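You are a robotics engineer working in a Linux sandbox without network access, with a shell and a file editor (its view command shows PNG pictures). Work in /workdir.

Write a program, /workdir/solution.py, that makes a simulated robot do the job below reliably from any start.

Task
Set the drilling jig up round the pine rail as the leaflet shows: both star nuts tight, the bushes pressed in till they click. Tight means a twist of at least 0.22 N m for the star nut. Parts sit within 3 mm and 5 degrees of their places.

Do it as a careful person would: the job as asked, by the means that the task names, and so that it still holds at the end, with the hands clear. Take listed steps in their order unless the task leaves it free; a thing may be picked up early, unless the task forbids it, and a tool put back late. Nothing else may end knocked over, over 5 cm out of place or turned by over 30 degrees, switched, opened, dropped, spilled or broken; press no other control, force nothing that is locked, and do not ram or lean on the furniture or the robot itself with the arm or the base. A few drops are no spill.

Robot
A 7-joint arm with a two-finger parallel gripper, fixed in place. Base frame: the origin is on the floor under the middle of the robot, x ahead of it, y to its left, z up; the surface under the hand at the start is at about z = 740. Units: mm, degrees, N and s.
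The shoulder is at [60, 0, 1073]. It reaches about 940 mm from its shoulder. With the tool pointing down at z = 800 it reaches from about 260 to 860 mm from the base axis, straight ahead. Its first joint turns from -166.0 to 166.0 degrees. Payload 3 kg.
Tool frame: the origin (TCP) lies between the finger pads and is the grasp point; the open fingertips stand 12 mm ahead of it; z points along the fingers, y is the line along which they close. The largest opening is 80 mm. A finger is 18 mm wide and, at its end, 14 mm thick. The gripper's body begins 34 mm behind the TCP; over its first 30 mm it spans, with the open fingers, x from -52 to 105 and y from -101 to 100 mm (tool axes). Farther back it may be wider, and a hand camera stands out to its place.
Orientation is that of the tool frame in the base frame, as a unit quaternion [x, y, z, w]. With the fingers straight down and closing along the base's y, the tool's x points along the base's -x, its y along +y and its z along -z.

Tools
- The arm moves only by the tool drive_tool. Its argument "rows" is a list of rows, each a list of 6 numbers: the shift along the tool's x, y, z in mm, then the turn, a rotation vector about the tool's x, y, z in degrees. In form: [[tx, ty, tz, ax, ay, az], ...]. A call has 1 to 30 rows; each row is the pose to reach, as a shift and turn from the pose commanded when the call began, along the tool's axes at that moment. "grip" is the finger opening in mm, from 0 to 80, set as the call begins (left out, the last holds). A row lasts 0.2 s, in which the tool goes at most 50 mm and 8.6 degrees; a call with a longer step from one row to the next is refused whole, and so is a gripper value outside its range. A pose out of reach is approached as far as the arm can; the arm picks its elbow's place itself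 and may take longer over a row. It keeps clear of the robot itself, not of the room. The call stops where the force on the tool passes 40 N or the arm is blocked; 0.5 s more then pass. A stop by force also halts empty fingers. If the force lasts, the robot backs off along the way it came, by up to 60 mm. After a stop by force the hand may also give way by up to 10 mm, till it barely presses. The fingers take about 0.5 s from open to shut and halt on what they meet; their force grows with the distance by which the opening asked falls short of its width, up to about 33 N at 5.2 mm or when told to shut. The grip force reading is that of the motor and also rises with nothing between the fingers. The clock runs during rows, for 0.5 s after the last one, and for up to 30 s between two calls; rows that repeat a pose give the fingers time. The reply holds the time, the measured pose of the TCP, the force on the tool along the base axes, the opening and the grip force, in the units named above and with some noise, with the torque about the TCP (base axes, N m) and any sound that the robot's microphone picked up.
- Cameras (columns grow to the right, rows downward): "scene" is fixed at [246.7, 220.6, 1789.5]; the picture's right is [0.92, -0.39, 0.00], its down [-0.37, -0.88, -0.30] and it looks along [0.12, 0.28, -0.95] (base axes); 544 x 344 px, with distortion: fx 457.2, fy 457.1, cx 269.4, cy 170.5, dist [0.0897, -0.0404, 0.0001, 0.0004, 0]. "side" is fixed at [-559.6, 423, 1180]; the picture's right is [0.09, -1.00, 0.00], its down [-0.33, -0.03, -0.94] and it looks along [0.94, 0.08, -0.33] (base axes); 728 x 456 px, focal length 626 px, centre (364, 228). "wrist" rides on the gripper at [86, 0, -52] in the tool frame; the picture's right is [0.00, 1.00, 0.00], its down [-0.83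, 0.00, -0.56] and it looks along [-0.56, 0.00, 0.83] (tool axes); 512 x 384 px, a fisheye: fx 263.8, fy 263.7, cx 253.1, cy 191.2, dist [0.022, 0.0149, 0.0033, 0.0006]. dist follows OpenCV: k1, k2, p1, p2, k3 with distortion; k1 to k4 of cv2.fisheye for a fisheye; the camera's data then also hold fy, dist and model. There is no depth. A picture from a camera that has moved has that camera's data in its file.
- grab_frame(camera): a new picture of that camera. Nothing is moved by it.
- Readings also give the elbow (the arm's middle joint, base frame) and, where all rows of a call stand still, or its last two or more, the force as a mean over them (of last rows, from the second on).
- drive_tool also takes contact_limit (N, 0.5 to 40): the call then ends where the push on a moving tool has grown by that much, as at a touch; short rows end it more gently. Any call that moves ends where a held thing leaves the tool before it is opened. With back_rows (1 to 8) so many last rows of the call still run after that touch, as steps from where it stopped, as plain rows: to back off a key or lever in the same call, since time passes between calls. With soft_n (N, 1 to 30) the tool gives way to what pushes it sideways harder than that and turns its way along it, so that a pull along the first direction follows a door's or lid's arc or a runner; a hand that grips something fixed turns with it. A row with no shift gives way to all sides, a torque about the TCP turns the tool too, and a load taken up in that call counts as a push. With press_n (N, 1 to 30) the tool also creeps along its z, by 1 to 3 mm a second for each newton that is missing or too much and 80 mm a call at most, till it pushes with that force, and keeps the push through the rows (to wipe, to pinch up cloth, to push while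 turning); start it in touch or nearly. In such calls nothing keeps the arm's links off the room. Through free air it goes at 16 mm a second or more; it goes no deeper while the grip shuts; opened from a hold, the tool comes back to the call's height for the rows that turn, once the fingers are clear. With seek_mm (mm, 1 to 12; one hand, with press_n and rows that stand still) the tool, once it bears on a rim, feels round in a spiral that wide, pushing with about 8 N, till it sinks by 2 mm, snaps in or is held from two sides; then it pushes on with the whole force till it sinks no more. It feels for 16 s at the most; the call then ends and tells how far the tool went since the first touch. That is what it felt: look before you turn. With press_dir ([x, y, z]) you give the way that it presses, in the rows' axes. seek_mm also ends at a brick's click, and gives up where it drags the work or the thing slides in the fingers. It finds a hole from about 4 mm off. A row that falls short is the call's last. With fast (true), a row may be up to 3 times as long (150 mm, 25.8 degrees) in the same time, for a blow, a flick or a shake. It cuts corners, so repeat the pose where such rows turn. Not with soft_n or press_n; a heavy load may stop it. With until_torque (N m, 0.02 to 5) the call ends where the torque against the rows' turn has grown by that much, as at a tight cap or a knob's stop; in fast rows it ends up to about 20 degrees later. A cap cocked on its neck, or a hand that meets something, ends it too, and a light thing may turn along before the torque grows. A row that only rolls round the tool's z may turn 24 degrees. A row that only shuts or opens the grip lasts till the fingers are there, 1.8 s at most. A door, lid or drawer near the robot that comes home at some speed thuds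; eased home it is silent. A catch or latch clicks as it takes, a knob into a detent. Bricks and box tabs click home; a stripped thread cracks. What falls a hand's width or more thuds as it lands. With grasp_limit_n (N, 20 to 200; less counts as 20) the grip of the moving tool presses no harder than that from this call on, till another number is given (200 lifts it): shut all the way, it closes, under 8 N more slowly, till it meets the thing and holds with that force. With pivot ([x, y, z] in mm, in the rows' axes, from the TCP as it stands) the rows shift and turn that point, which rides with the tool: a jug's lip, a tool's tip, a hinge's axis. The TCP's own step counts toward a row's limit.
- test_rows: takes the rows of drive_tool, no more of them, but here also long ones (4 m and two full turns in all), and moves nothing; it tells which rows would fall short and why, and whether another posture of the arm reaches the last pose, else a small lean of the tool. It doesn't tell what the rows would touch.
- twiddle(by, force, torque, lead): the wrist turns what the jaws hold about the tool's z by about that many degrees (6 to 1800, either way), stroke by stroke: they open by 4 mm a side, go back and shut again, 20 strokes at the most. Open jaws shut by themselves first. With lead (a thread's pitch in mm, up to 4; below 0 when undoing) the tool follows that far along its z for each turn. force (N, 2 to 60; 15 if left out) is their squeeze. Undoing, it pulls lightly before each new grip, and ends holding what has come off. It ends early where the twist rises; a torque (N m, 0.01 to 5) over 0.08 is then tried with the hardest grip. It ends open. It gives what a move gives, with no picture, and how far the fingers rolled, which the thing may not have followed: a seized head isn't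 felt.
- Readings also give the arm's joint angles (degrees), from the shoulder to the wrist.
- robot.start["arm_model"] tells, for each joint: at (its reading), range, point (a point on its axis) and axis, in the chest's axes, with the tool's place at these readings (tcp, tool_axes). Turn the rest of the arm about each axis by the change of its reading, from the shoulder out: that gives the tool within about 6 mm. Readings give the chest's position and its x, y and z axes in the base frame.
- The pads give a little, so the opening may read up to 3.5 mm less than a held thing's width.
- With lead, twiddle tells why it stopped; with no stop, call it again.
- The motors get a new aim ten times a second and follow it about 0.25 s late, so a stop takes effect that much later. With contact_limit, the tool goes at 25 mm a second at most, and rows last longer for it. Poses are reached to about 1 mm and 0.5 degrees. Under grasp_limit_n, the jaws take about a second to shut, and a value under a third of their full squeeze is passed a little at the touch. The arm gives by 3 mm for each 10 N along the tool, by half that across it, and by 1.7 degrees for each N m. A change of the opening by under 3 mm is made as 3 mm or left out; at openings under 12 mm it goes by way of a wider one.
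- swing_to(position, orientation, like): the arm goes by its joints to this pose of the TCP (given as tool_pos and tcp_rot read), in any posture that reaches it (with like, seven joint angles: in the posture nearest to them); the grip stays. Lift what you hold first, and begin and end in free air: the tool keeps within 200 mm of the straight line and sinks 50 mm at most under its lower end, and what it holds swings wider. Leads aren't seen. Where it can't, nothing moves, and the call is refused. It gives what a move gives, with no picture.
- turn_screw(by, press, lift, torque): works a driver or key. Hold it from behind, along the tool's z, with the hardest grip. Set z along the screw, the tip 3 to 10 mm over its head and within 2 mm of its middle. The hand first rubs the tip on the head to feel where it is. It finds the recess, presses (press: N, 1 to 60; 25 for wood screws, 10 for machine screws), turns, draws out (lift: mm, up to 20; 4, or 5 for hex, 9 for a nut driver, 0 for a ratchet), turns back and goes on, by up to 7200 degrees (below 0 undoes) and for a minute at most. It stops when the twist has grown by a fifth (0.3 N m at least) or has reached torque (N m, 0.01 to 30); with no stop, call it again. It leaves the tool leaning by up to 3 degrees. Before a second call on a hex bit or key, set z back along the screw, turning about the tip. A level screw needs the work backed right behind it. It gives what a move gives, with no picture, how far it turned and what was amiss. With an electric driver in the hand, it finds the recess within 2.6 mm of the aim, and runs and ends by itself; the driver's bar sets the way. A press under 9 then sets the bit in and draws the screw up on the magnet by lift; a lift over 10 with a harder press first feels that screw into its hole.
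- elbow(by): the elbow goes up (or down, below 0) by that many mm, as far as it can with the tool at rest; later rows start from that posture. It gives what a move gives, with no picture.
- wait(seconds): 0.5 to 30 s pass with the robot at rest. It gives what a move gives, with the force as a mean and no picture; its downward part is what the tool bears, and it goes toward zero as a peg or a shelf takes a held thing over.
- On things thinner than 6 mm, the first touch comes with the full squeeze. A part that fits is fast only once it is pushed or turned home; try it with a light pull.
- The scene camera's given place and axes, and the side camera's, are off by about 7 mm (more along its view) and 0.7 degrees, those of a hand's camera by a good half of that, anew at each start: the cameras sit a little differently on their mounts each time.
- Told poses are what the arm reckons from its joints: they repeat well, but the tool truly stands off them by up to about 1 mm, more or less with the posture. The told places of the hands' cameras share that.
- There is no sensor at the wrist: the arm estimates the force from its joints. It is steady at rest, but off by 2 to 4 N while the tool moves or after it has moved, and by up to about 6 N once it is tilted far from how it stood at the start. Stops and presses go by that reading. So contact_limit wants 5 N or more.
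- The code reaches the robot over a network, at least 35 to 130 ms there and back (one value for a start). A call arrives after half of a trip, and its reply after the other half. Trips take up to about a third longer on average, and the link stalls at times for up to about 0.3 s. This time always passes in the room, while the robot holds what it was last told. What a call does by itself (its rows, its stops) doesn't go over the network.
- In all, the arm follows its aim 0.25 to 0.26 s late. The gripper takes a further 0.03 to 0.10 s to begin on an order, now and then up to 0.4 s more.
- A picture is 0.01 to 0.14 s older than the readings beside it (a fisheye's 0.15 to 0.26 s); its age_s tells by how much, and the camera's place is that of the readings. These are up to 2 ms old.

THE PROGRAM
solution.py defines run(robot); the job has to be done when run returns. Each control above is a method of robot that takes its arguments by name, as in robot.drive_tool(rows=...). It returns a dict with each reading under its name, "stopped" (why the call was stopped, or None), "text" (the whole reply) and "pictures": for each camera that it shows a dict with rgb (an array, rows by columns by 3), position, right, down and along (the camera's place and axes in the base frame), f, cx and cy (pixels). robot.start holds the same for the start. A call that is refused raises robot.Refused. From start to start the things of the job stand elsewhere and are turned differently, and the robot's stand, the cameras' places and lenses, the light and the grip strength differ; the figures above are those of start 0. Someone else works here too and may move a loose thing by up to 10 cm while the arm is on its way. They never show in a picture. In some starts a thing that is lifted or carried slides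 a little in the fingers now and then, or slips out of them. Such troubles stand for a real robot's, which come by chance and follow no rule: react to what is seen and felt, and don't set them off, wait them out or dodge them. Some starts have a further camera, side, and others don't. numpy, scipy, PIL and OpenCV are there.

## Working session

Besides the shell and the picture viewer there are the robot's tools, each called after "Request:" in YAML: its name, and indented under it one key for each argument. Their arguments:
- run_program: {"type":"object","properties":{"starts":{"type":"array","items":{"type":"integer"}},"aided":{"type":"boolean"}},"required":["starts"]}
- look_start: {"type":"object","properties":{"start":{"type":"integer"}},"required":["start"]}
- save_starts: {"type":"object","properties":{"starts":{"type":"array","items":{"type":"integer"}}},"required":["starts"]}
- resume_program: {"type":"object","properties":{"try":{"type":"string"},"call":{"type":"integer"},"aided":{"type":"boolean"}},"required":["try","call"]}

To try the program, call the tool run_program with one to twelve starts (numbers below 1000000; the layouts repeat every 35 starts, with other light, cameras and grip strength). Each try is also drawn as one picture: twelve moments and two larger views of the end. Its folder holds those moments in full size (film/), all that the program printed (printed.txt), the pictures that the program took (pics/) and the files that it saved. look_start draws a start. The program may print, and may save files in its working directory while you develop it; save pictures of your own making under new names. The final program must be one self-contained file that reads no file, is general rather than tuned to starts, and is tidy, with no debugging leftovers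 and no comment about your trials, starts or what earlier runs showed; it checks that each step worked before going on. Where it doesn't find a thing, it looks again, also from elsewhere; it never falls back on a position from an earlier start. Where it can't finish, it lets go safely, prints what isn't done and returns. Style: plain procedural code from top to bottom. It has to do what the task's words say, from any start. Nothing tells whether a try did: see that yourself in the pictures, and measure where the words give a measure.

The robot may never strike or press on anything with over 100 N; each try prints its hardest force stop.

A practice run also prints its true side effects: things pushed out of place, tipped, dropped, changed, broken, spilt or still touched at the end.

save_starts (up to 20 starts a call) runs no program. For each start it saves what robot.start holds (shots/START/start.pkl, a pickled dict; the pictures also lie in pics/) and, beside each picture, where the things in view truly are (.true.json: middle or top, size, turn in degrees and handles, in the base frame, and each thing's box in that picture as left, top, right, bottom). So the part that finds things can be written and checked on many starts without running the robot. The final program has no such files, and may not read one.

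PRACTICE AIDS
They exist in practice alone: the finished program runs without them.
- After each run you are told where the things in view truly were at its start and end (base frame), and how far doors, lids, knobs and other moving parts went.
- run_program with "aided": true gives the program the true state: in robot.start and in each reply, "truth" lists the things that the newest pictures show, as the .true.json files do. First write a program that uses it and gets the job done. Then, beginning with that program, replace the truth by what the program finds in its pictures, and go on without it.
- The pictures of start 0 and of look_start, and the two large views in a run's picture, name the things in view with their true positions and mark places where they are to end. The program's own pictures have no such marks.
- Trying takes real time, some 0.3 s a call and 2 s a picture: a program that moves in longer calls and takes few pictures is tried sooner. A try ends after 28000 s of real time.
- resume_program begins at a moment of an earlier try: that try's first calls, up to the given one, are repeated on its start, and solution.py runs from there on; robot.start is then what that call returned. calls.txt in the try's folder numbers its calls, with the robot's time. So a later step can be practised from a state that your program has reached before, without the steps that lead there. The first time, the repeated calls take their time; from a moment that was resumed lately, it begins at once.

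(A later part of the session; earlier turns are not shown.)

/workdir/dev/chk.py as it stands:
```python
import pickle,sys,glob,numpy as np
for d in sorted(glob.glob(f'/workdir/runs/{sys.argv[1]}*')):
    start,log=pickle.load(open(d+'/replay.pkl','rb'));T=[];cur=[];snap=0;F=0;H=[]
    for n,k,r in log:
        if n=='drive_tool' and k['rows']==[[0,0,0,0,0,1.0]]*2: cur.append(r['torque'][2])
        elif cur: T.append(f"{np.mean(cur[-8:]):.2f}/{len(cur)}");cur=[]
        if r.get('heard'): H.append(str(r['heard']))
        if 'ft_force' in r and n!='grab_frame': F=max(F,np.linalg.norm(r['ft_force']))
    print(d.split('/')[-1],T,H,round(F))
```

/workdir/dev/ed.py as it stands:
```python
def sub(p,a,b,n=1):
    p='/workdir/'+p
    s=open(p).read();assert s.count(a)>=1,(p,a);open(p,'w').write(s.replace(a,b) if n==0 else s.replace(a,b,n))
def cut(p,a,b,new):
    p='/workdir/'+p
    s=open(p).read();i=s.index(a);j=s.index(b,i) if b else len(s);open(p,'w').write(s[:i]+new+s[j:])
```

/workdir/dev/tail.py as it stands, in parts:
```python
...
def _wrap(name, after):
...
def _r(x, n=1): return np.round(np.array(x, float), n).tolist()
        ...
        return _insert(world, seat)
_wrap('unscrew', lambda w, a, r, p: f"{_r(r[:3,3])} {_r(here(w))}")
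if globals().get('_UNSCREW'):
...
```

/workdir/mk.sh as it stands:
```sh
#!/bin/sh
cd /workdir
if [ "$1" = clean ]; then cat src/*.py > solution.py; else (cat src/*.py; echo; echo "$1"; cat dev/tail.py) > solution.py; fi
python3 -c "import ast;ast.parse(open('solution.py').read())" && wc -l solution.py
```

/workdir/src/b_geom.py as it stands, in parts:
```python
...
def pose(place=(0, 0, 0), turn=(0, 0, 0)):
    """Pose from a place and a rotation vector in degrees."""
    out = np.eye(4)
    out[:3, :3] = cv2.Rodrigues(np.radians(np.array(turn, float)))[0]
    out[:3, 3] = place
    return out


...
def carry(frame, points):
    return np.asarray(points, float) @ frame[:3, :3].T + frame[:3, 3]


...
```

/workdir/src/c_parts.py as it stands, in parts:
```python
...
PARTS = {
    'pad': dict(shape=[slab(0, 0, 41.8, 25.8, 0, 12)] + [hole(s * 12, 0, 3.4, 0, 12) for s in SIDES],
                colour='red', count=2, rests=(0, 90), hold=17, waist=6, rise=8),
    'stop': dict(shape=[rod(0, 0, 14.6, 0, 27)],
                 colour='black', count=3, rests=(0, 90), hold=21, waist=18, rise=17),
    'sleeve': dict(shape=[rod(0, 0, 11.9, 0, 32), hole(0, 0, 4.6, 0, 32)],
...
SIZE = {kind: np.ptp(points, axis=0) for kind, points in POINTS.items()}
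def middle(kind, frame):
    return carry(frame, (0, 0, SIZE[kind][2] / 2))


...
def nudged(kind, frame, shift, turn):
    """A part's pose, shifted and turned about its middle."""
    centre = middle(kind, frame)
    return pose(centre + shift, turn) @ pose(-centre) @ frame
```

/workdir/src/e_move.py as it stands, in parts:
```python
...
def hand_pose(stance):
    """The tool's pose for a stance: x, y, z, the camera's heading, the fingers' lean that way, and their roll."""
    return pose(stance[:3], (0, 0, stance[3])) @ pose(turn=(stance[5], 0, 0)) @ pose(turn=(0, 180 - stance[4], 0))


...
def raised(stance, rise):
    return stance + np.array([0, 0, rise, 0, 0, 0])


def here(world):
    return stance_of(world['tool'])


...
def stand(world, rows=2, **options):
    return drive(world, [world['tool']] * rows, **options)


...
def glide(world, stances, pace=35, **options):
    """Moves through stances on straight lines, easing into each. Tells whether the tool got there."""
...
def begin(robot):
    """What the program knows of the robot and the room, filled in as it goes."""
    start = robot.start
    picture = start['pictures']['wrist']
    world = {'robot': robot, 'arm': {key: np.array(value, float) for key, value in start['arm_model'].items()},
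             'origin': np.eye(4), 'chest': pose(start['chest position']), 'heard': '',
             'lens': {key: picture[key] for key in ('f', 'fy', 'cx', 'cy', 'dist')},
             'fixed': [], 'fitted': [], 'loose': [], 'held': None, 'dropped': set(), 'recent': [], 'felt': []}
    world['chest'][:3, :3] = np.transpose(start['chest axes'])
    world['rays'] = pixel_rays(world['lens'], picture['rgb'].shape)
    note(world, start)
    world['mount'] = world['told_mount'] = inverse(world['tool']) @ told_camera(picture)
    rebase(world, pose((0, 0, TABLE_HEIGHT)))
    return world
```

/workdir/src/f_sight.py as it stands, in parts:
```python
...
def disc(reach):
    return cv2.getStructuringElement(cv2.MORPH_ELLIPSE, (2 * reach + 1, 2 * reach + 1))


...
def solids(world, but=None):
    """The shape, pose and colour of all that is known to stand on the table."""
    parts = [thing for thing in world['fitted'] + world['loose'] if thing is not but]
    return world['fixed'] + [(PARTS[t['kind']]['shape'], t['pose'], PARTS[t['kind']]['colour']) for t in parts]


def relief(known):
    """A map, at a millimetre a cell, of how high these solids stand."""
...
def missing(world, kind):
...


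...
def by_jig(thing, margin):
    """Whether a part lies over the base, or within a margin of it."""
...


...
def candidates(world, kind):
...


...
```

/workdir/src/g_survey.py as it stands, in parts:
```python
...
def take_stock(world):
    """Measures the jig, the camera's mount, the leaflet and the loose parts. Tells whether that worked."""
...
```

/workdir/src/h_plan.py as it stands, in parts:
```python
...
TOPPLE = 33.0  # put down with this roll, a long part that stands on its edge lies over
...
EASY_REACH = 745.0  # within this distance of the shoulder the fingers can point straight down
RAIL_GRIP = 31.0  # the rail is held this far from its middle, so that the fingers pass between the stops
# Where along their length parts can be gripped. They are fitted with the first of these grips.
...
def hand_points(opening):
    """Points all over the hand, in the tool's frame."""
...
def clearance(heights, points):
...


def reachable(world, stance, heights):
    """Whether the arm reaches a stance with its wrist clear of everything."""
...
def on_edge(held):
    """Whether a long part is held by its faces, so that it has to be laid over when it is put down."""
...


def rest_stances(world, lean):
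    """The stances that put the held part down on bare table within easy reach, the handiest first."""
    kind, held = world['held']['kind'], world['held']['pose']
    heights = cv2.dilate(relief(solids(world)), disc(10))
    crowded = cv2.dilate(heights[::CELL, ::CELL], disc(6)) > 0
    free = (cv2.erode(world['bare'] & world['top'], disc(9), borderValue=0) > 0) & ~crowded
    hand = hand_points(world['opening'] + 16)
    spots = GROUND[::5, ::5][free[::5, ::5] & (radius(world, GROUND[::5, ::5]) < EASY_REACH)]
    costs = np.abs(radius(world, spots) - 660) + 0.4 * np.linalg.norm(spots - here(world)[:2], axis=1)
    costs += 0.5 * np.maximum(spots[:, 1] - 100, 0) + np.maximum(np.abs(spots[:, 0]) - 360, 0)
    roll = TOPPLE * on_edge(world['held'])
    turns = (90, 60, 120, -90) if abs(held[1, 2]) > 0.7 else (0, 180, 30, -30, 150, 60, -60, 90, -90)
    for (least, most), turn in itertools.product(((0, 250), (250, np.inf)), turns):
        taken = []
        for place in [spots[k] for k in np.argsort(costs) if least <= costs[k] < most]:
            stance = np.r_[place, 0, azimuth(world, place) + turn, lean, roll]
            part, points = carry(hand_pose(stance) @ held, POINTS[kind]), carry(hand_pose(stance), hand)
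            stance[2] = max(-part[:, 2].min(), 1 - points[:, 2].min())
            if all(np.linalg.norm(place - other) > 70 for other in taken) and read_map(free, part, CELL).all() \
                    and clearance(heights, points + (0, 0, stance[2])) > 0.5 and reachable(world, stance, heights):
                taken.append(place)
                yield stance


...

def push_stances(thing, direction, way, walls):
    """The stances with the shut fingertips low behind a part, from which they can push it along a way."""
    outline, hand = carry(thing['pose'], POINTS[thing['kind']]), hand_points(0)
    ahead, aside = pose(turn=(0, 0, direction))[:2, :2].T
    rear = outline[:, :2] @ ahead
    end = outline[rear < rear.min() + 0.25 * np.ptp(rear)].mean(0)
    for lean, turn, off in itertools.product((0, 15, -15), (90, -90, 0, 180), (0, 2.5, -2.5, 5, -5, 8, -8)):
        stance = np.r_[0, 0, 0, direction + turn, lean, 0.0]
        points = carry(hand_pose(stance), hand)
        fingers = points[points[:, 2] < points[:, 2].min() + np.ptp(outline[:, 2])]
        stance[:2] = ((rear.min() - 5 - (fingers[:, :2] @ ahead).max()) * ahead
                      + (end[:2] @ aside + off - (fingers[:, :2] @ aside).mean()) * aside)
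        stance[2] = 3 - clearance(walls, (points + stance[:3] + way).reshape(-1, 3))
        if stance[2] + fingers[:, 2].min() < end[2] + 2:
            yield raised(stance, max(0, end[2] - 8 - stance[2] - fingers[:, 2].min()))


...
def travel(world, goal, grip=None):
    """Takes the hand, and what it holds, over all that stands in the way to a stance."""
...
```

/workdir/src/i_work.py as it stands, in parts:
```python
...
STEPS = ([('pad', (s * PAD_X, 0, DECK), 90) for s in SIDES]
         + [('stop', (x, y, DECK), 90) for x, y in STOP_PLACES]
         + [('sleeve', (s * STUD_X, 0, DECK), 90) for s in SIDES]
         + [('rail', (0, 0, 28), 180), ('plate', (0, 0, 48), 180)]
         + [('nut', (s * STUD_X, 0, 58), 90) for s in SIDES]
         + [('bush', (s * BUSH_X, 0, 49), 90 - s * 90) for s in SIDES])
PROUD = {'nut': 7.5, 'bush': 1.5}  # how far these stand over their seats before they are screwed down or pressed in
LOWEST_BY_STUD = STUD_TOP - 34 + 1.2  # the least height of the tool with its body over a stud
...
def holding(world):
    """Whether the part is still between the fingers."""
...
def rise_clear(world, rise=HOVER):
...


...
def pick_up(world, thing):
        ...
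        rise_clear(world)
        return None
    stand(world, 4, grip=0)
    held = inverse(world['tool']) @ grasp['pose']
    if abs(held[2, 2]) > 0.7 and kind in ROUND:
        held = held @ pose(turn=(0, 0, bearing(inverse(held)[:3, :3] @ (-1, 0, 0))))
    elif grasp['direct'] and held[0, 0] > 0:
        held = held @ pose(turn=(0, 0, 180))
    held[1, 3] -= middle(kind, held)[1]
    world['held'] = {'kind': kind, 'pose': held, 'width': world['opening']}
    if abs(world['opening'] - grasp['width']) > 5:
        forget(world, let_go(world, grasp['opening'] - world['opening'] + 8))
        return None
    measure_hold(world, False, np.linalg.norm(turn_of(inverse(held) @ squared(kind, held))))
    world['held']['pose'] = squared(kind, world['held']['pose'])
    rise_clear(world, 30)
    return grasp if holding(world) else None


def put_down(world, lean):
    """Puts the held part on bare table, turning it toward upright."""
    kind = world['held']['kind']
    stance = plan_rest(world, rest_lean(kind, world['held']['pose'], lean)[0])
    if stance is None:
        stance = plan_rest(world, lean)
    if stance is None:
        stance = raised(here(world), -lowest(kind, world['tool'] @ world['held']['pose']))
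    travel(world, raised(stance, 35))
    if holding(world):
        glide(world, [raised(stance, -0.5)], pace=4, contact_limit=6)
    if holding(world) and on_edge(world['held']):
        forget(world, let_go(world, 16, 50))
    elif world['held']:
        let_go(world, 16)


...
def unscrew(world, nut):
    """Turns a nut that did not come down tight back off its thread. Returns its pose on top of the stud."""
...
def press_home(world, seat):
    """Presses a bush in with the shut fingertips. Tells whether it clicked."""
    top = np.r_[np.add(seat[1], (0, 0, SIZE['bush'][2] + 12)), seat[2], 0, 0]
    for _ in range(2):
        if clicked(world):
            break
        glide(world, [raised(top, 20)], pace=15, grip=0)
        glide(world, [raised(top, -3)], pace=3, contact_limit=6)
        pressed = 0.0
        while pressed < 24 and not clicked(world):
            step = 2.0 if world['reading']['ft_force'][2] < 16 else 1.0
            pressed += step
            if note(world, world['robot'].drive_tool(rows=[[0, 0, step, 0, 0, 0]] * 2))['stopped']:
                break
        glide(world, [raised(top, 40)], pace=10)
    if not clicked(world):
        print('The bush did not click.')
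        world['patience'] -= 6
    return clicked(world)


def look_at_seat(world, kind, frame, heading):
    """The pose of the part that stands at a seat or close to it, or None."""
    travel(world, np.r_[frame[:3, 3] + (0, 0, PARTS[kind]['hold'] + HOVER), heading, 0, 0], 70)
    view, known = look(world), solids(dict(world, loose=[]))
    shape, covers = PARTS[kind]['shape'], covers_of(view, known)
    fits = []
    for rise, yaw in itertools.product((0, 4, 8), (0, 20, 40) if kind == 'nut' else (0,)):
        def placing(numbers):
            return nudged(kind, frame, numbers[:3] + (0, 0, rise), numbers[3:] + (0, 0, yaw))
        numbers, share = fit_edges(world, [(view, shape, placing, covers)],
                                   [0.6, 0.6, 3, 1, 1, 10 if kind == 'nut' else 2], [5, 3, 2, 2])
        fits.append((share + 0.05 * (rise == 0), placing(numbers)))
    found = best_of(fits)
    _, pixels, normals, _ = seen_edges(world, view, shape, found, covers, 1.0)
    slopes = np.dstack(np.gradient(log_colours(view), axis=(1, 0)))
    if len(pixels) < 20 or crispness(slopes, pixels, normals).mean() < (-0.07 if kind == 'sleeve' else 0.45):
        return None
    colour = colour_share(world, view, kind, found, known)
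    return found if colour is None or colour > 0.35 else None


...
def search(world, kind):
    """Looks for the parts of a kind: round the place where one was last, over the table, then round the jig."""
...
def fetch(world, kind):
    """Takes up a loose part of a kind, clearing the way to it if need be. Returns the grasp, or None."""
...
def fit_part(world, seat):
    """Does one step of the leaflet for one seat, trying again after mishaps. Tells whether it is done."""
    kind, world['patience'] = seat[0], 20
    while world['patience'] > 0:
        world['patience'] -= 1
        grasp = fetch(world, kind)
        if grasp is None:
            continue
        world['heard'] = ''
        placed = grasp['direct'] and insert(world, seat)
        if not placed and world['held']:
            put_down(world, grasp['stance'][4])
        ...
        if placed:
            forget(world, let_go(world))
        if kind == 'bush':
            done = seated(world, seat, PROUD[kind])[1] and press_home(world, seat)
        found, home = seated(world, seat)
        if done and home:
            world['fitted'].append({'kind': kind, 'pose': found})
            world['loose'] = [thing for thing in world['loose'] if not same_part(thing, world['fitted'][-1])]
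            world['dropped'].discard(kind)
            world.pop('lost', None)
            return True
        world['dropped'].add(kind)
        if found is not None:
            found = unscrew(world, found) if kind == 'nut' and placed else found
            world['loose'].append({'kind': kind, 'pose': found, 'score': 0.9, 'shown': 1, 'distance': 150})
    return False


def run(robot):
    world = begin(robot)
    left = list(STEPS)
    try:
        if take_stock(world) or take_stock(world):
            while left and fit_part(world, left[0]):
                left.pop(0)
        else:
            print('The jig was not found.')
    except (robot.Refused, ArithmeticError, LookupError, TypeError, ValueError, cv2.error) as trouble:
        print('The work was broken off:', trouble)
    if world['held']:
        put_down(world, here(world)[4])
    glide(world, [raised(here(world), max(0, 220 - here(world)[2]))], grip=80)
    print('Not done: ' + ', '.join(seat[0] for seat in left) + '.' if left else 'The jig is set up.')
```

View /workdir/dev/t.png

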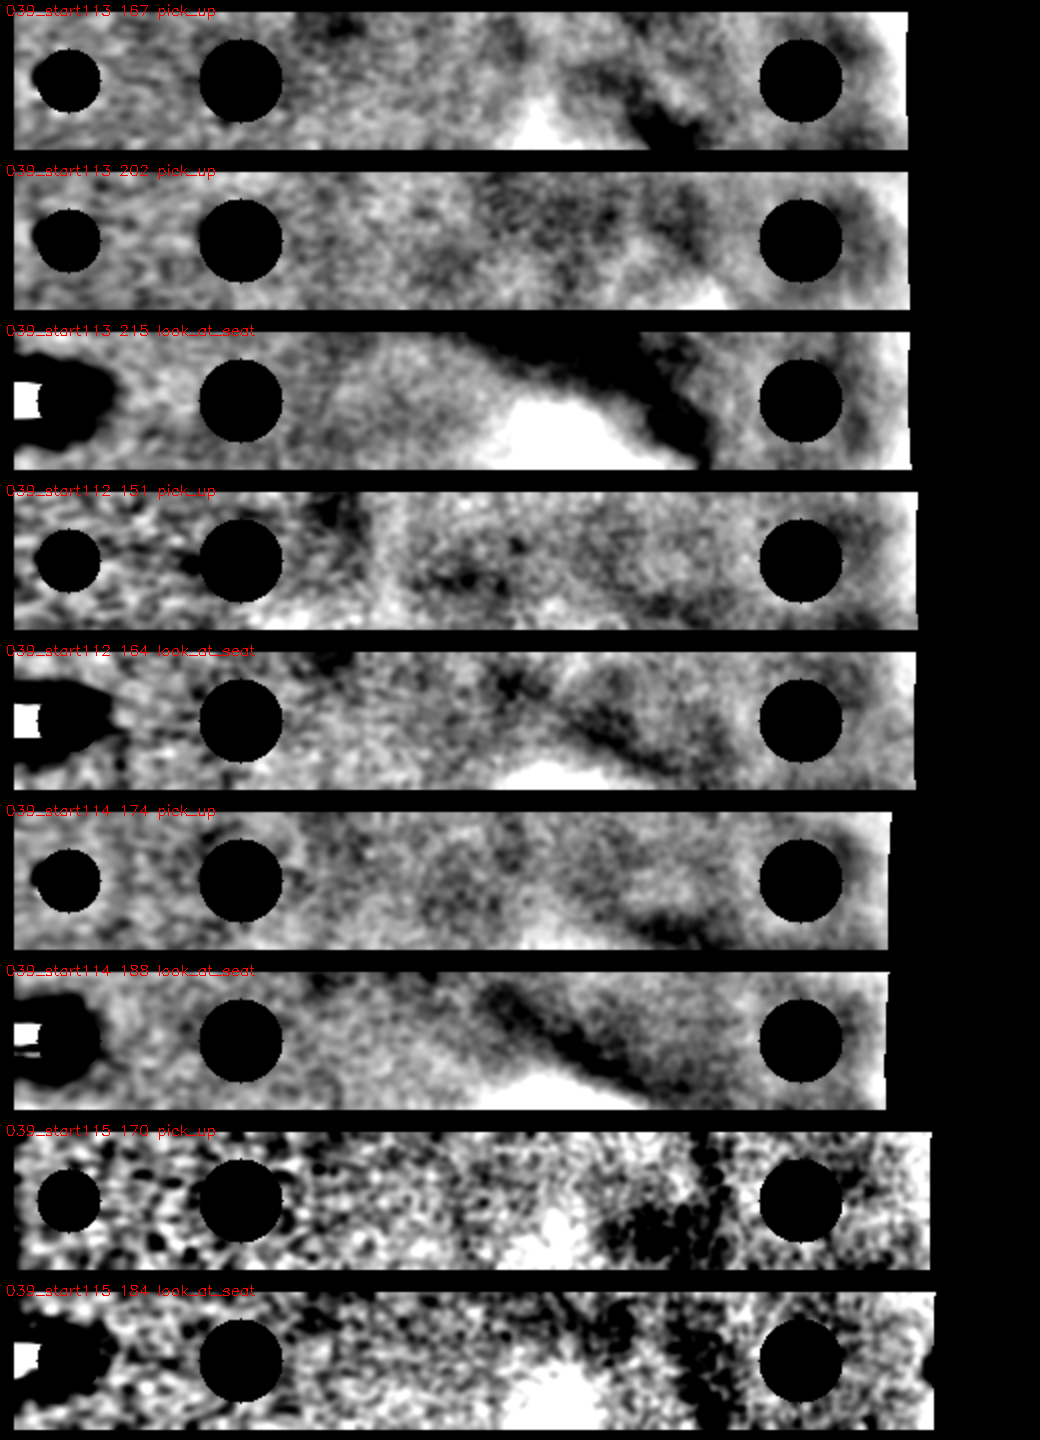

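```bash
cd /workdir && cp -r src /tmp/src_039 && python3 - <<'E'
exec(open('dev/ed.py').read())
H='src/h_plan.py';I='src/i_work.py'
sub(H,"""    roll = TOPPLE * on_edge(world['held'])
""","""    roll = TOPPLE * np.sign(held[1, 2]) * on_edge(world['held'])
""")
sub(H,"""RAIL_GRIP = 31.0""","""END_GRIP = 112.0  # the plate is held this far from its middle to be turned over
RAIL_GRIP = 31.0""")
sub(H,"""def push_stances(""","""def plan_swing(world):
    \"\"\"A stance that lays the held plate down, and a way that hangs it by one end and lays it over. Or None.\"\"\"
    heights, hand = cv2.dilate(relief(solids(world)), disc(10)), hand_points(56)
    half = SIZE['plate'][0] / 2
    arm = half + END_GRIP
    swing = [(-END_GRIP, 0, 0)] + [(-END_GRIP, arm + 40, lean) for lean in (0, 50, 0)]
    swing += [(arm * np.sin(angle) - half, arm * np.cos(angle), 0) for angle in np.radians(range(15, 91, 15))]
    for stance in rest_stances(world, 0):
        centre = middle('plate', hand_pose(stance) @ world['held']['pose'])
        strip = pose((*centre[:2], PARTS['plate']['hold']), (0, 0, stance[3]))
        way = [np.r_[carry(strip, (along, 0, rise)), stance[3], lean, 0] for along, rise, lean in swing]
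        if all(clearance(heights, carry(hand_pose(step), hand)) > 0 and reachable(world, step, heights) for step in way):
            return stance, way
    return None


def push_stances(""")
sub(I,"""    held[1, 3] -= middle(kind, held)[1]
    world['held'] = {'kind': kind, 'pose': held, 'width': world['opening']}
""","""    held[1, 3] -= middle(kind, held)[1]
    world['held'] = {'kind': kind, 'pose': held, 'width': world['opening']}
    if on_edge(world['held']) and grasp['pose'][1, 2] * stance[1] < 0:  # it rolled off the jig: its top faces outward
        world['held']['pose'] = held = nudged(kind, held, 0, 180 * held[:3, 0])
""")
sub(I,"""        print('The bush did not click.')
        world['patience'] -= 6
""","""        print('The bush did not click.')
        world['plate_wrong'] = world['plate_fell'] and missing(world, 'bush') == PARTS['bush']['count']
        world['patience'] -= PATIENCE if world['plate_wrong'] else 6
""")
sub(I,"""    kind, world['patience'] = seat[0], 20
""","""    kind, world['patience'] = seat[0], PATIENCE
""")
sub(I,"""PROUD = {""","""PATIENCE = 20  # how many moves may be spent on one seat
PROUD = {""")
sub(I,"""            world['dropped'].discard(kind)
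""","""            world['plate_fell'] |= 'plate' in world['dropped']
            world['dropped'].discard(kind)
""")
sub(I,"""def look_at_seat(""","""def sighting(kind, frame):
    return {'kind': kind, 'pose': frame, 'score': 0.9, 'shown': 1, 'distance': 150}


def look_at_seat(""")
sub(I,"""            world['loose'].append({'kind': kind, 'pose': found, 'score': 0.9, 'shown': 1, 'distance': 150})
""","""            world['loose'].append(sighting(kind, found))
""")
cut(I,"def run(robot):","    except (robot.Refused","""def take_off(world, kind):
    \"\"\"Takes the parts of a kind that lie loose on the jig off it. Tells whether that worked.\"\"\"
    for _ in range(8):
        if len(candidates(world, kind)) < missing(world, kind):
            search(world, kind)
        if not any(by_jig(thing, -5) for thing in candidates(world, kind)):
            return True
        grasp = fetch(world, kind)
        if grasp is not None:
            put_down(world, grasp['stance'][4])
    return False


def turn_over(world):
    \"\"\"Lays the held plate on the table and turns it end over end, letting it pivot in a light grip.\"\"\"
    plan = plan_swing(world)
    if plan is None:
        return False
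    stance, way = plan
    if lay_down(world, stance):
        world.update(held=None, lost=stance[:2], recent=[])
        stand(world, 3, grip=56)
        if glide(world, way[:1], pace=5, contact_limit=8):
            stand(world, 7, grip=0, grasp_limit_n=20)
            glide(world, way[1:], pace=20)
        stand(world, 3, grip=56, grasp_limit_n=200)
        rise_clear(world)
    return True


def reverse_plate(world):
    \"\"\"Strips the jig down to the rail and turns the plate over. Tells whether that worked.

    The plate's faces look alike, but the bushes click only into its top, and a fall may have left that below.
    \"\"\"
    print('The plate is taken off again and turned over.')
    world['plate_wrong'] = False
    if not take_off(world, 'bush'):
        return False
    while world['fitted'][-1]['kind'] == 'nut':
        world['loose'].append(sighting('nut', unscrew(world, world['fitted'][-1]['pose'])))
        world['fitted'].pop()
        if not take_off(world, 'nut'):
            return False
    world['loose'].append(sighting('plate', world['fitted'].pop()['pose']))
    for _ in range(6):
        grasp = fetch(world, 'plate')
        if grasp is not None and grasp['direct']:
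            return turn_over(world)
        if grasp is not None:
            put_down(world, grasp['stance'][4])
    return False


def assemble(world):
    \"\"\"Goes through the leaflet's steps for as long as they work.\"\"\"
    for _ in range(4):
        if all(fit_part(world, seat) for seat in STEPS[len(world['fitted']):]):
            return
        if not (world['plate_wrong'] and reverse_plate(world)):
            return


def run(robot):
    world = begin(robot)
    try:
        if take_stock(world) or take_stock(world):
            assemble(world)
        else:
            print('The jig was not found.')
""")
sub(I,"""    print('Not done: '""","""    left = STEPS[len(world['fitted']):]
    print('Not done: '""")
sub(I,"""    travel(world, raised(stance, 35))
    if holding(world):
        glide(world, [raised(stance, -0.5)], pace=4, contact_limit=6)
    if holding(world) and on_edge(world['held']):
""","""    if lay_down(world, stance) and on_edge(world['held']):
""")
sub(I,"""def put_down(""","""def lay_down(world, stance):
    \"\"\"Brings the held part down on the table at a stance. Tells whether it is still in the fingers.\"\"\"
    travel(world, raised(stance, 35))
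    if holding(world):
        glide(world, [raised(stance, -0.5)], pace=4, contact_limit=6)
    return holding(world)


def put_down(""")
sub('src/e_move.py',"""'dropped': set(), 'recent': [], 'felt': []}""","""'dropped': set(), 'recent': [], 'felt': [],
             'plate_fell': False, 'plate_wrong': False}""")
E
cat dev/ed.py; awk 'length>120{print FILENAME": "FNR}' src/*.py; sed -n '/^def run/,$p' src/i_work.py
```

```text
def sub(p,a,b,n=1):
    p='/workdir/'+p
    s=open(p).read();assert s.count(a)>=1,(p,a);open(p,'w').write(s.replace(a,b) if n==0 else s.replace(a,b,n))
def cut(p,a,b,new):
    p='/workdir/'+p
    s=open(p).read();i=s.index(a);j=s.index(b,i) if b else len(s);open(p,'w').write(s[:i]+new+s[j:])
src/h_plan.py: 206
def run(robot):
    world = begin(robot)
    try:
        if take_stock(world) or take_stock(world):
            assemble(world)
        else:
            print('The jig was not found.')
    except (robot.Refused, ArithmeticError, LookupError, TypeError, ValueError, cv2.error) as trouble:
        print('The work was broken off:', trouble)
    if world['held']:
        put_down(world, here(world)[4])
    glide(world, [raised(here(world), max(0, 220 - here(world)[2]))], grip=80)
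    left = STEPS[len(world['fitted']):]
    print('Not done: ' + ', '.join(seat[0] for seat in left) + '.' if left else 'The jig is set up.')
```

```bash
cd /workdir && python3 - <<'E'
exec(open('dev/ed.py').read())
sub('src/h_plan.py',"""        if all(clearance(heights, carry(hand_pose(step), hand)) > 0 and reachable(world, step, heights) for step in way):
""","""        if all(clearance(heights, carry(hand_pose(s), hand)) > 0 and reachable(world, s, heights) for s in way):
""")
sub('dev/tail.py',"""_wrap('unscrew'""","""_wrap('turn_over', lambda w, a, r, p: f"{r} {_r(here(w))}")
_wrap('take_off', lambda w, a, r, p: f"{a[0]} {r}")
if globals().get('_FLIP'):
    _insert0, _flipped = insert, []
    def insert(world, seat):
        if seat[0] == 'plate' and not _flipped:
            _flipped.append(1); turn_over(world); world['dropped'].add('plate')
            return False
        return _insert0(world, seat)
_wrap('unscrew'""")
E
awk 'length>120{print FILENAME": "FNR}' src/*.py; ./mk.sh "_FLIP=1"
```

```text
1987 solution.py
```

Request:
run_program:
  starts: [113,3,17,20,26,31]

```text
start 113: the program ran to its end; ended at 888 s after 339 calls; force stops 0; side effects: none; picture: runs/041_start113/film.png
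truly, at the start (base frame, mm): rest pad middle [795.0, 260.0, 746.0], turned 9.0 degrees; rest pad middle [616.0, 359.0, 746.0], turned -87.0 degrees; round locating stop middle [365.0, -92.0, 753.0], turned 105.0 degrees; round locating stop middle [451.0, -343.0, 753.0], turned 175.0 degrees; round locating stop middle [445.0, -79.0, 753.0], turned 72.0 degrees; pine rail blank middle [581.0, 204.0, 750.0], turned -118.0 degrees; spacer sleeve middle [426.0, 60.0, 756.0], turned -142.0 degrees; spacer sleeve middle [403.0, 230.0, 756.0], turned 17.0 degrees; drill plate middle [705.0, -45.0, 759.0], turned -90.0 degrees; drill bush middle [757.0, 3.0, 751.0], turned -10.0 degrees; drill bush middle [779.0, -186.0, 751.0], turned 11.0 degrees; star nut middle [508.0, -293.0, 754.0], turned 23.0 degrees; star nut middle [841.0, -288.0, 754.0], turned 155.0 degrees
truly, at the end (base frame, mm): rest pad middle [582.0, 17.0, 762.0], turned -91.0 degrees; rest pad middle [582.0, -107.0, 762.0], turned -90.0 degrees; round locating stop middle [621.0, -107.0, 769.0], turned 102.0 degrees; round locating stop middle [544.0, -45.0, 769.0], turned 175.0 degrees; round locating stop middle [621.0, 17.0, 769.0], turned 77.0 degrees; pine rail blank middle [583.0, -46.0, 778.0], turned -90.0 degrees; spacer sleeve middle [582.0, 68.0, 772.0], turned -143.0 degrees; spacer sleeve middle [582.0, -158.0, 772.0], turned -44.0 degrees; drill plate middle [582.0, -45.0, 793.0], turned -90.0 degrees; drill bush middle [582.0, -115.0, 801.0], turned -100.0 degrees; drill bush middle [582.0, 25.0, 801.0], turned 101.0 degrees; star nut middle [582.0, 68.0, 812.0], turned -38.0 degrees; star nut middle [582.0, -158.0, 812.0], turned 81.0 degrees; jig leaflet middle [919.0, -26.0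, 873.0], turned -87.0 degrees
The plate has slipped out of the fingers.
The plate has slipped out of the fingers.
The jig is set up.

start 3: the program ran to its end; ended at 1993 s after 596 calls; force stops 2, the hardest at 42 N; side effects: none; picture: runs/041_start3/film.png
truly, at the start (base frame, mm): rest pad middle [540.0, 546.0, 746.0], turned -130.0 degrees; rest pad middle [407.0, 569.0, 746.0], turned 10.0 degrees; round locating stop middle [806.0, 2.0, 753.0], turned 178.0 degrees; round locating stop middle [733.0, -17.0, 753.0], turned 18.0 degrees; round locating stop middle [490.0, 628.0, 753.0], turned -153.0 degrees; pine rail blank middle [246.0, 381.0, 750.0], turned -177.0 degrees; spacer sleeve middle [622.0, 519.0, 756.0], turned 138.0 degrees; spacer sleeve middle [556.0, 597.0, 756.0], turned 73.0 degrees; drill plate middle [672.0, 396.0, 759.0], turned -45.0 degrees; drill bush middle [594.0, 69.0, 751.0], turned -11.0 degrees; drill bush middle [711.0, 119.0, 751.0], turned -27.0 degrees; star nut middle [768.0, 254.0, 754.0], turned -154.0 degrees; star nut middle [888.0, 285.0, 754.0], turned 31.0 degrees
truly, at the end (base frame, mm): rest pad middle [628.0, 265.0, 762.0], turned 135.0 degrees; rest pad middle [541.0, 353.0, 762.0], turned -45.0 degrees; round locating stop middle [558.0, 282.0, 769.0], turned -107.0 degrees; round locating stop middle [568.0, 380.0, 769.0], turned 18.0 degrees; round locating stop middle [656.0, 292.0, 769.0], turned 175.0 degrees; pine rail blank middle [585.0, 310.0, 778.0], turned 135.0 degrees; spacer sleeve middle [504.0, 389.0, 772.0], turned 138.0 degrees; spacer sleeve middle [665.0, 229.0, 772.0], turned 36.0 degrees; drill plate middle [584.0, 310.0, 793.0], turned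 -45.0 degrees; drill bush middle [634.0, 260.0, 801.0], turned -124.0 degrees; drill bush middle [535.0, 359.0, 801.0], turned 48.0 degrees; star nut middle [505.0, 389.0, 812.0], turned 107.0 degrees; star nut middle [665.0, 229.0, 812.0], turned 61.0 degrees; jig leaflet middle [776.0, 608.0, 873.0], turned -48.0 degrees
The bush did not click.
The plate is taken off again and turned over.
The jig is set up.

start 17: the program ran to its end; ended at 2131 s after 743 calls; force stops 4, the hardest at 41 N; side effects: none; picture: runs/041_start17/film.png
truly, at the start (base frame, mm): rest pad middle [297.0, 396.0, 746.0], turned 156.0 degrees; rest pad middle [376.0, 383.0, 746.0], turned 140.0 degrees; round locating stop middle [790.0, 326.0, 753.0], turned -140.0 degrees; round locating stop middle [554.0, 176.0, 753.0], turned 11.0 degrees; round locating stop middle [415.0, 723.0, 753.0], turned 0.0 degrees; pine rail blank middle [190.0, 624.0, 750.0], turned -55.0 degrees; spacer sleeve middle [250.0, 698.0, 756.0], turned 146.0 degrees; spacer sleeve middle [329.0, 597.0, 756.0], turned 154.0 degrees; drill plate middle [601.0, 537.0, 759.0], turned -45.0 degrees; drill bush middle [712.0, 176.0, 751.0], turned 163.0 degrees; drill bush middle [843.0, 405.0, 751.0], turned 57.0 degrees; star nut middle [712.0, 371.0, 754.0], turned 72.0 degrees; star nut middle [459.0, 320.0, 754.0], turned -176.0 degrees
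truly, at the end (base frame, mm): rest pad middle [558.0, 406.0, 762.0], turned 136.0 degrees; rest pad middle [470.0, 494.0, 762.0], turned 135.0 degrees; round locating stop middle [487.0, 424.0, 769.0], turned -150.0 degrees; round locating stop middle [497.0, 522.0, 769.0], turned 11.0 degrees; round locating stop middle [585.0, 434.0, 769.0], turned 4.0 degrees; pine rail blank middle [514.0, 450.0, 778.0], turned -45.0 degrees; spacer sleeve middle [594.0, 370.0, 772.0], turned 87.0 degrees; spacer sleeve middle [434.0, 530.0, 772.0], turned 147.0 degrees; drill plate middle [514.0, 450.0, 793.0], turned 135.0 degrees; drill bush middle [465.0, 500.0, 801.0], turned -103.0 degrees; drill bush middle [564.0, 401.0, 801.0], turned -28.0 degrees; star nut middle [434.0, 530.0, 812.0], turned 120.0 degrees; star nut middle [594.0, 371.0, 812.0], turned 62.0 degrees; jig leaflet middle [637.0, 746.0, 873.0], turned -54.0 degrees
The sleeve has slipped out of the fingers.
The bush did not click.
The plate is taken off again and turned over.
The jig is set up.

start 20: the program ran to its end; ended at 1955 s after 551 calls; force stops 3, the hardest at 40 N; side effects: none; picture: runs/041_start20/film.png
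truly, at the start (base frame, mm): rest pad middle [742.0, 505.0, 746.0], turned -8.0 degrees; rest pad middle [745.0, 401.0, 746.0], turned 103.0 degrees; round locating stop middle [670.0, -48.0, 753.0], turned -33.0 degrees; round locating stop middle [387.0, -86.0, 753.0], turned 179.0 degrees; round locating stop middle [691.0, 349.0, 753.0], turned -13.0 degrees; pine rail blank middle [597.0, 456.0, 750.0], turned 27.0 degrees; spacer sleeve middle [431.0, 410.0, 756.0], turned 19.0 degrees; spacer sleeve middle [446.0, 182.0, 756.0], turned -152.0 degrees; drill plate middle [705.0, 155.0, 759.0], turned -90.0 degrees; drill bush middle [649.0, -197.0, 751.0], turned 98.0 degrees; drill bush middle [555.0, -231.0, 751.0], turned 93.0 degrees; star nut middle [465.0, 81.0, 754.0], turned 77.0 degrees; star nut middle [850.0, -73.0, 754.0], turned -38.0 degrees
truly, at the end (base frame, mm): rest pad middle [582.0, 93.0, 762.0], turned 90.0 degrees; rest pad middle [582.0, 217.0, 762.0], turned 90.0 degrees; round locating stop middle [621.0, 217.0, 769.0], turned -34.0 degrees; round locating stop middle [544.0, 155.0, 769.0], turned 178.0 degrees; round locating stop middle [621.0, 93.0, 769.0], turned -11.0 degrees; pine rail blank middle [582.0, 155.0, 778.0], turned 89.0 degrees; spacer sleeve middle [582.0, 42.0, 772.0], turned -56.0 degrees; spacer sleeve middle [582.0, 268.0, 772.0], turned -152.0 degrees; drill plate middle [582.0, 155.0, 793.0], turned -90.0 degrees; drill bush middle [582.0, 85.0, 801.0], turned -105.0 degrees; drill bush middle [582.0, 225.0, 801.0], turned -102.0 degrees; star nut middle [582.0, 42.0, 812.0], turned -40.0 degrees; star nut middle [582.0, 268.0, 812.0], turned -40.0 degrees; jig leaflet middle [917.0, 189.0, 873.0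], turned -95.0 degrees
The bush did not click.
The plate is taken off again and turned over.
The jig is set up.

start 26: the program ran to its end; ended at 1962 s after 556 calls; force stops 4, the hardest at 43 N; side effects: none; picture: runs/041_start26/film.png
truly, at the start (base frame, mm): rest pad middle [633.0, -449.0, 746.0], turned 36.0 degrees; rest pad middle [563.0, -376.0, 746.0], turned 57.0 degrees; round locating stop middle [71.0, -530.0, 753.0], turned -145.0 degrees; round locating stop middle [95.0, -712.0, 753.0], turned 74.0 degrees; round locating stop middle [444.0, -236.0, 753.0], turned 14.0 degrees; pine rail blank middle [648.0, -249.0, 750.0], turned -163.0 degrees; spacer sleeve middle [389.0, -114.0, 756.0], turned -179.0 degrees; spacer sleeve middle [282.0, -381.0, 756.0], turned 11.0 degrees; drill plate middle [467.0, -530.0, 759.0], turned -135.0 degrees; drill bush middle [264.0, -716.0, 751.0], turned -3.0 degrees; drill bush middle [114.0, -602.0, 751.0], turned 68.0 degrees; star nut middle [127.0, -490.0, 754.0], turned -162.0 degrees; star nut middle [205.0, -755.0, 754.0], turned -127.0 degrees
truly, at the end (base frame, mm): rest pad middle [336.0, -487.0, 762.0], turned 45.0 degrees; rest pad middle [423.0, -399.0, 762.0], turned 45.0 degrees; round locating stop middle [451.0, -427.0, 769.0], turned -146.0 degrees; round locating stop middle [352.0, -417.0, 769.0], turned 75.0 degrees; round locating stop middle [363.0, -514.0, 769.0], turned 11.0 degrees; pine rail blank middle [380.0, -444.0, 778.0], turned -135.0 degrees; spacer sleeve middle [300.0, -524.0, 772.0], turned -179.0 degrees; spacer sleeve middle [459.0, -364.0, 772.0], turned 11.0 degrees; drill plate middle [380.0, -443.0, 793.0], turned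 -135.0 degrees; drill bush middle [429.0, -393.0, 801.0], turned 87.0 degrees; drill bush middle [330.0, -492.0, 801.0], turned -127.0 degrees; star nut middle [300.0, -523.0, 812.0], turned -25.0 degrees; star nut middle [460.0, -363.0, 812.0], turned -84.0 degrees; jig leaflet middle [514.0, -760.0, 873.0], turned -124.0 degrees
The bush did not click.
The plate is taken off again and turned over.
The jig is set up.

start 31: the program ran to its end; ended at 1927 s after 572 calls; force stops 4, the hardest at 41 N; side effects: none; picture: runs/041_start31/film.png
truly, at the start (base frame, mm): rest pad middle [413.0, 243.0, 746.0], turned 53.0 degrees; rest pad middle [723.0, 276.0, 746.0], turned 88.0 degrees; round locating stop middle [409.0, -393.0, 753.0], turned 21.0 degrees; round locating stop middle [820.0, -441.0, 753.0], turned 136.0 degrees; round locating stop middle [661.0, 329.0, 753.0], turned 91.0 degrees; pine rail blank middle [583.0, 180.0, 750.0], turned 88.0 degrees; spacer sleeve middle [659.0, 111.0, 756.0], turned 22.0 degrees; spacer sleeve middle [411.0, 87.0, 756.0], turned -14.0 degrees; drill plate middle [705.0, -95.0, 759.0], turned -90.0 degrees; drill bush middle [440.0, -20.0, 751.0], turned 82.0 degrees; drill bush middle [354.0, -257.0, 751.0], turned -40.0 degrees; star nut middle [728.0, -341.0, 754.0], turned 14.0 degrees; star nut middle [456.0, -268.0, 754.0], turned 12.0 degrees
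truly, at the end (base frame, mm): rest pad middle [582.0, -157.0, 762.0], turned -90.0 degrees; rest pad middle [582.0, -33.0, 762.0], turned 90.0 degrees; round locating stop middle [620.0, -33.0, 769.0], turned 21.0 degrees; round locating stop middle [544.0, -95.0, 769.0], turned -11.0 degrees; round locating stop middle [620.0, -157.0, 769.0], turned 5.0 degrees; pine rail blank middle [582.0, -95.0, 778.0], turned 90.0 degrees; spacer sleeve middle [582.0, -208.0, 772.0], turned -12.0 degrees; spacer sleeve middle [582.0, 18.0, 772.0], turned -14.0 degrees; drill plate middle [582.0, -95.0, 793.0], turned -90.0 degrees; drill bush middle [582.0, -165.0, 801.0], turned -38.0 degrees; drill bush middle [582.0, -25.0, 801.0], turned 50.0 degrees; star nut middle [582.0, -208.0, 812.0], turned 82.0 degrees; star nut middle [582.0, 18.0, 812.0], turned -99.0 degrees; jig leaflet middle [915.0, -116.0, 873.0], turned -85.0 degrees
The bush did not click.
The plate is taken off again and turned over.
The jig is set up.
```

```bash
cd /workdir && python3 dev/chk.py 041; grep -n "" runs/041_start17/trace.txt | sed -n '/press_home: False/,$p' | grep -v "measure_hold: True" | cut -c1-170 | head -60; grep -v "measure_hold: True" runs/041_start113/trace.txt | grep -B1 -A12 "pick_up: plate" | cut -c1-170 | head -40
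```

```text
041_start113 ['0.51/12', '0.75/12'] ['snap', 'snap'] 28
041_start17 ['0.41/21', '0.46/18', '0.44/17', '0.42/17'] ['snap', 'snap'] 39
041_start20 ['0.41/12', '0.52/12', '0.52/12', '0.56/12'] ['snap', 'snap'] 37
041_start26 ['0.41/12', '0.42/14', '0.41/12', '0.46/12'] ['snap', 'snap'] 38
041_start3 ['0.38/21', '0.48/20', '0.45/14', '0.45/20'] ['snap', 'snap'] 39
041_start31 ['0.40/13', '0.42/13', '0.43/12', '0.54/12'] ['snap', 'snap'] 39
117:[473 1018s] press_home: False
118:[475 1019s] seated: bush True [-0.1, 0.0, 0.0] tilt 0.6
120:[482 1028s] pick_up: bush[-70.0, -0.0, 60.5] up1.00 yaw-180 s0.90 -> [-69.8, -0.1, 72.0, -179.7, 0.0, 0.0] direct=True m7 cost 3
121:[486 1039s] put_down: [-220.6, 40.8, 82.1, -252.8, -1.3, 0.0]
122:[486 1039s] take_off: bush True
123:[493]   twiddle it has come off its thread and is still held 
124:[496 1240s] unscrew: [112.8, -0.3, 65.5] [112.4, -1.1, 158.2, -238.8, 0.8, 0.3]
126:[503 1250s] pick_up: nut[112.8, -0.3, 79.5] up1.00 yaw107 s0.90 -> [112.7, -0.4, 91.5, 120.6, 0.0, 0.0] direct=True m7 cost 2
127:[507 1258s] put_down: [259.4, -59.6, 85.3, 65.6, 0.9, 0.1]
128:[507 1258s] take_off: nut True
129:[514]   twiddle it has come off its thread and is still held 
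130:[517 1460s] unscrew: [-113.3, -0.3, 65.5] [-113.8, -0.3, 157.3, -218.6, 0.6, 0.2]
132:[527 1474s] pick_up: nut[-113.4, -0.4, 79.5] up1.00 yaw104 s0.90 -> [-121.3, -1.4, 81.1, -159.9, 20.0, 0.0] direct=False m7 cost 105
133:[531 1485s] put_down: [-179.5, -140.3, 75.6, -250.5, -36.8, 0.0]
134:[531 1485s] take_off: nut True
136:[538 1497s] pick_up: plate[0.0, -0.0, 52.9] up1.00 yaw180 s0.90 -> [0.2, -0.2, 61.6, -180.3, 0.0, 0.1] direct=True m7 cost 4
137:[548 1533s] turn_over: True [-582.7, -103.0, 73.2, -222.9, -0.4, -0.1]
138:[550 1536s] search: plate[-485.4, -192.4, 5.0] up1.00 yaw137 s0.98
140:[557 1547s] pick_up: plate[-485.4, -192.4, 5.0] up1.00 yaw137 s0.98 -> [-485.8, -192.8, 13.5, -223.2, 0.0, 0.0] direct=True m7 cost 5
142:[562]   drive_tool stopped in row 2: it sank and bears again, or is held from two sides; the commanded pose i 
143:[562 1558s] insert: True off [0.2, 0.4, 0.8, 0.2, 0.9, -0.1]
144:[566 1563s] seated: plate True [0.7, 0.2, -0.0] tilt 0.0
145:[572 1574s] search: nut[-180.9, -148.9, 14.9] up0.47 yaw-141 s0.97; nut[262.4, -60.1, 14.0] up1.00 yaw6 s0.98
147:[579 1585s] pick_up: nut[262.4, -60.1, 14.0] up1.00 yaw6 s0.98 -> [260.7, -59.1, 26.0, 65.8, 0.0, 0.0] direct=True m7 cost 2
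149:[583 1592s] insert: True off [-1.0, 0.6, 0.4, -359.9, -0.0, -0.1]
150:[610 1781s] tighten: True [-113.6, 0.2, 83.8, -258.8, -0.1, 0.2]
151:[614 1785s] seated: nut True [-0.3, -0.2, -0.4] tilt 0.6
153:[621 1796s] pick_up: nut[-180.9, -148.9, 14.9] up0.47 yaw-141 s0.97 -> [-182.7, -148.0, 18.6, -230.8, -30.0, 0.0] direct=False m7 cost 104
154:[625 1806s] put_down: [-300.1, 20.1, 75.9, -245.6, 31.8, -0.4]
156:[635 1819s] pick_up: nut[-300.3, 22.5, 14.0] up1.00 yaw115 s0.70 -> [-300.3, 22.6, 26.0, 143.2, 0.0, 0.0] direct=True m7 cost 1
158:[639 1827s] insert: True off [-0.5, 0.8, 0.4, -359.9, -0.1, 0.0]
159:[666 2017s] tighten: True [112.8, 0.0, 83.5, -256.2, -0.3, 0.0]
160:[670 2022s] seated: nut True [-0.1, -0.1, 0.1] tilt 0.4
162:[677 2033s] pick_up: bush[-219.7, 40.5, 11.5] up1.00 yaw0 s1.00 -> [-219.8, 40.9, 23.0, 105.0, 0.0, 0.0] direct=True m7 cost 2
164:[683]   drive_tool stopped in row 2: it sank and bears again, or is held from two sides; the commanded pose i 
165:[683 2045s] insert: True off [-0.9, 0.3, 0.1, 0.1, -0.0, -0.3]
166:[687 2049s] seated: bush True [0.0, -0.1, 0.8] tilt 0.8
167:[698]   drive_tool stopped in row 2: the force on the tool passed its limit at 40 N (the readings are from af snap
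168:[699 2063s] press_home: True
169:[701 2064s] seated: bush True [0.1, -0.0, -0.0] tilt 0.7
171:[708 2079s] pick_up: bush[264.6, 201.0, 11.5] up1.00 yaw0 s0.98 -> [263.7, 201.7, 23.0, 75.0, 35.0, 0.0] direct=False m7 cost 133
172:[712 2089s] put_down: [260.3, -60.3, 81.9, 65.6, 31.8, -0.2]
174:[719 2098s] pick_up: bush[259.7, -60.3, 12.2] up1.00 yaw65 s0.70 -> [259.1, -60.9, 23.0, 75.0, 0.0, 0.0] direct=True m7 cost 2
176:[724]   drive_tool stopped in row 2: it sank and bears again, or is held from two sides; the commanded pose i 
177:[724 2109s] insert: True off [-0.0, 0.1, 0.2, -0.3, -0.1, 0.3]
178:[728 2114s] seated: bush True [0.5, 0.4, 1.2] tilt 0.3
179:[739]   drive_tool  snap
180:[740 2128s] press_home: True
181:[742 2129s] seated: bush True [0.4, 0.4, -0.0] tilt 0.4
182:cpu 69
[146 255s] seated: rail True [0.1, 0.6, -0.4] tilt 0.0
[153 265s] pick_up: plate[-0.1, 123.2, 19.0] up1.00 yaw180 s1.04 -> [-0.1, 123.0, 27.5, -180.0, 0.0, 0.0] direct=True m7 cost 3
[154]   drive_tool stopped in row 11: the held thing left the tool; the commanded pose is now the measured on 
[154 268s] travel: SHORT of [-360.0, 140.0, 48.5, 175.6, 0.0, 0.0] at [-340.1, 139.5, 50.2, -184.2, 0.1, -0.1]
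[156 273s] turn_over: True [-339.7, 139.6, 110.0, -184.0, 0.2, -0.2]
[162 288s] search: plate[-290.6, 139.3, 5.0] up1.00 yaw175 s1.03
[169 305s] pick_up: plate[-290.6, 139.3, 5.0] up1.00 yaw175 s1.03 -> [-290.8, 139.3, 13.5, -185.3, 0.0, 0.0] direct=True m7 cost 14
[170]   drive_tool stopped in row 7: the held thing left the tool; the commanded pose is now the measured one 
[170 307s] travel: SHORT of [0.1, 0.0, 93.1, -180.0, 0.2, 0.0] at [-201.1, 96.6, 100.9, -183.7, 0.1, 0.2]
[172 311s] insert: False LOST
[178 326s] search: plate[-242.7, 118.0, 5.0] up1.00 yaw176 s1.04
[185 345s] pick_up: plate[-242.7, 118.0, 5.0] up1.00 yaw176 s1.04 -> [-242.7, 117.1, 15.2, -183.7, 0.0, -2.2] direct=True m7 cost 33
[190]   drive_tool stopped in row 2: it sank and bears again, or is held from two sides; the commanded pose i 
[190 354s] insert: True off [-0.2, -0.8, 0.9, 0.2, 0.0, -0.9]
[194 359s] seated: plate True [0.5, 0.4, 0.1] tilt 0.3
[201 370s] pick_up: nut[249.1, -74.5, 14.0] up1.00 yaw-6 s0.99 -> [248.8, -73.8, 26.0, 112.9, 0.0, 0.0] direct=True m7 cost 1
[205 378s] insert: True off [0.1, -0.1, 0.3, -0.0, 0.2, -0.2]
[227 565s] tighten: True [-113.2, 0.2, 84.1, -250.3, -0.3, 0.1]
[231 570s] seated: nut True [0.2, -0.5, -0.7] tilt 0.5
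[239 583s] pick_up: nut[243.1, 259.8, 14.0] up1.00 yaw4 s0.97 -> [242.0, 259.1, 26.0, 125.0, 20.0, 0.0] direct=False m7 cost 118
[243 591s] put_down: [219.9, 100.3, 100.5, 67.0, 19.7, 0.1]
[250 600s] pick_up: nut[220.8, 101.2, 28.9] up1.00 yaw67 s0.70 -> [219.1, 100.5, 26.0, 66.6, 0.0, 0.0] direct=True m7 cost 2
[254 607s] insert: True off [0.1, 0.6, -0.1, 0.2, 0.5, 0.0]
[277 797s] tighten: True [112.7, 0.6, 83.6, -251.7, -0.1, 0.0]
```

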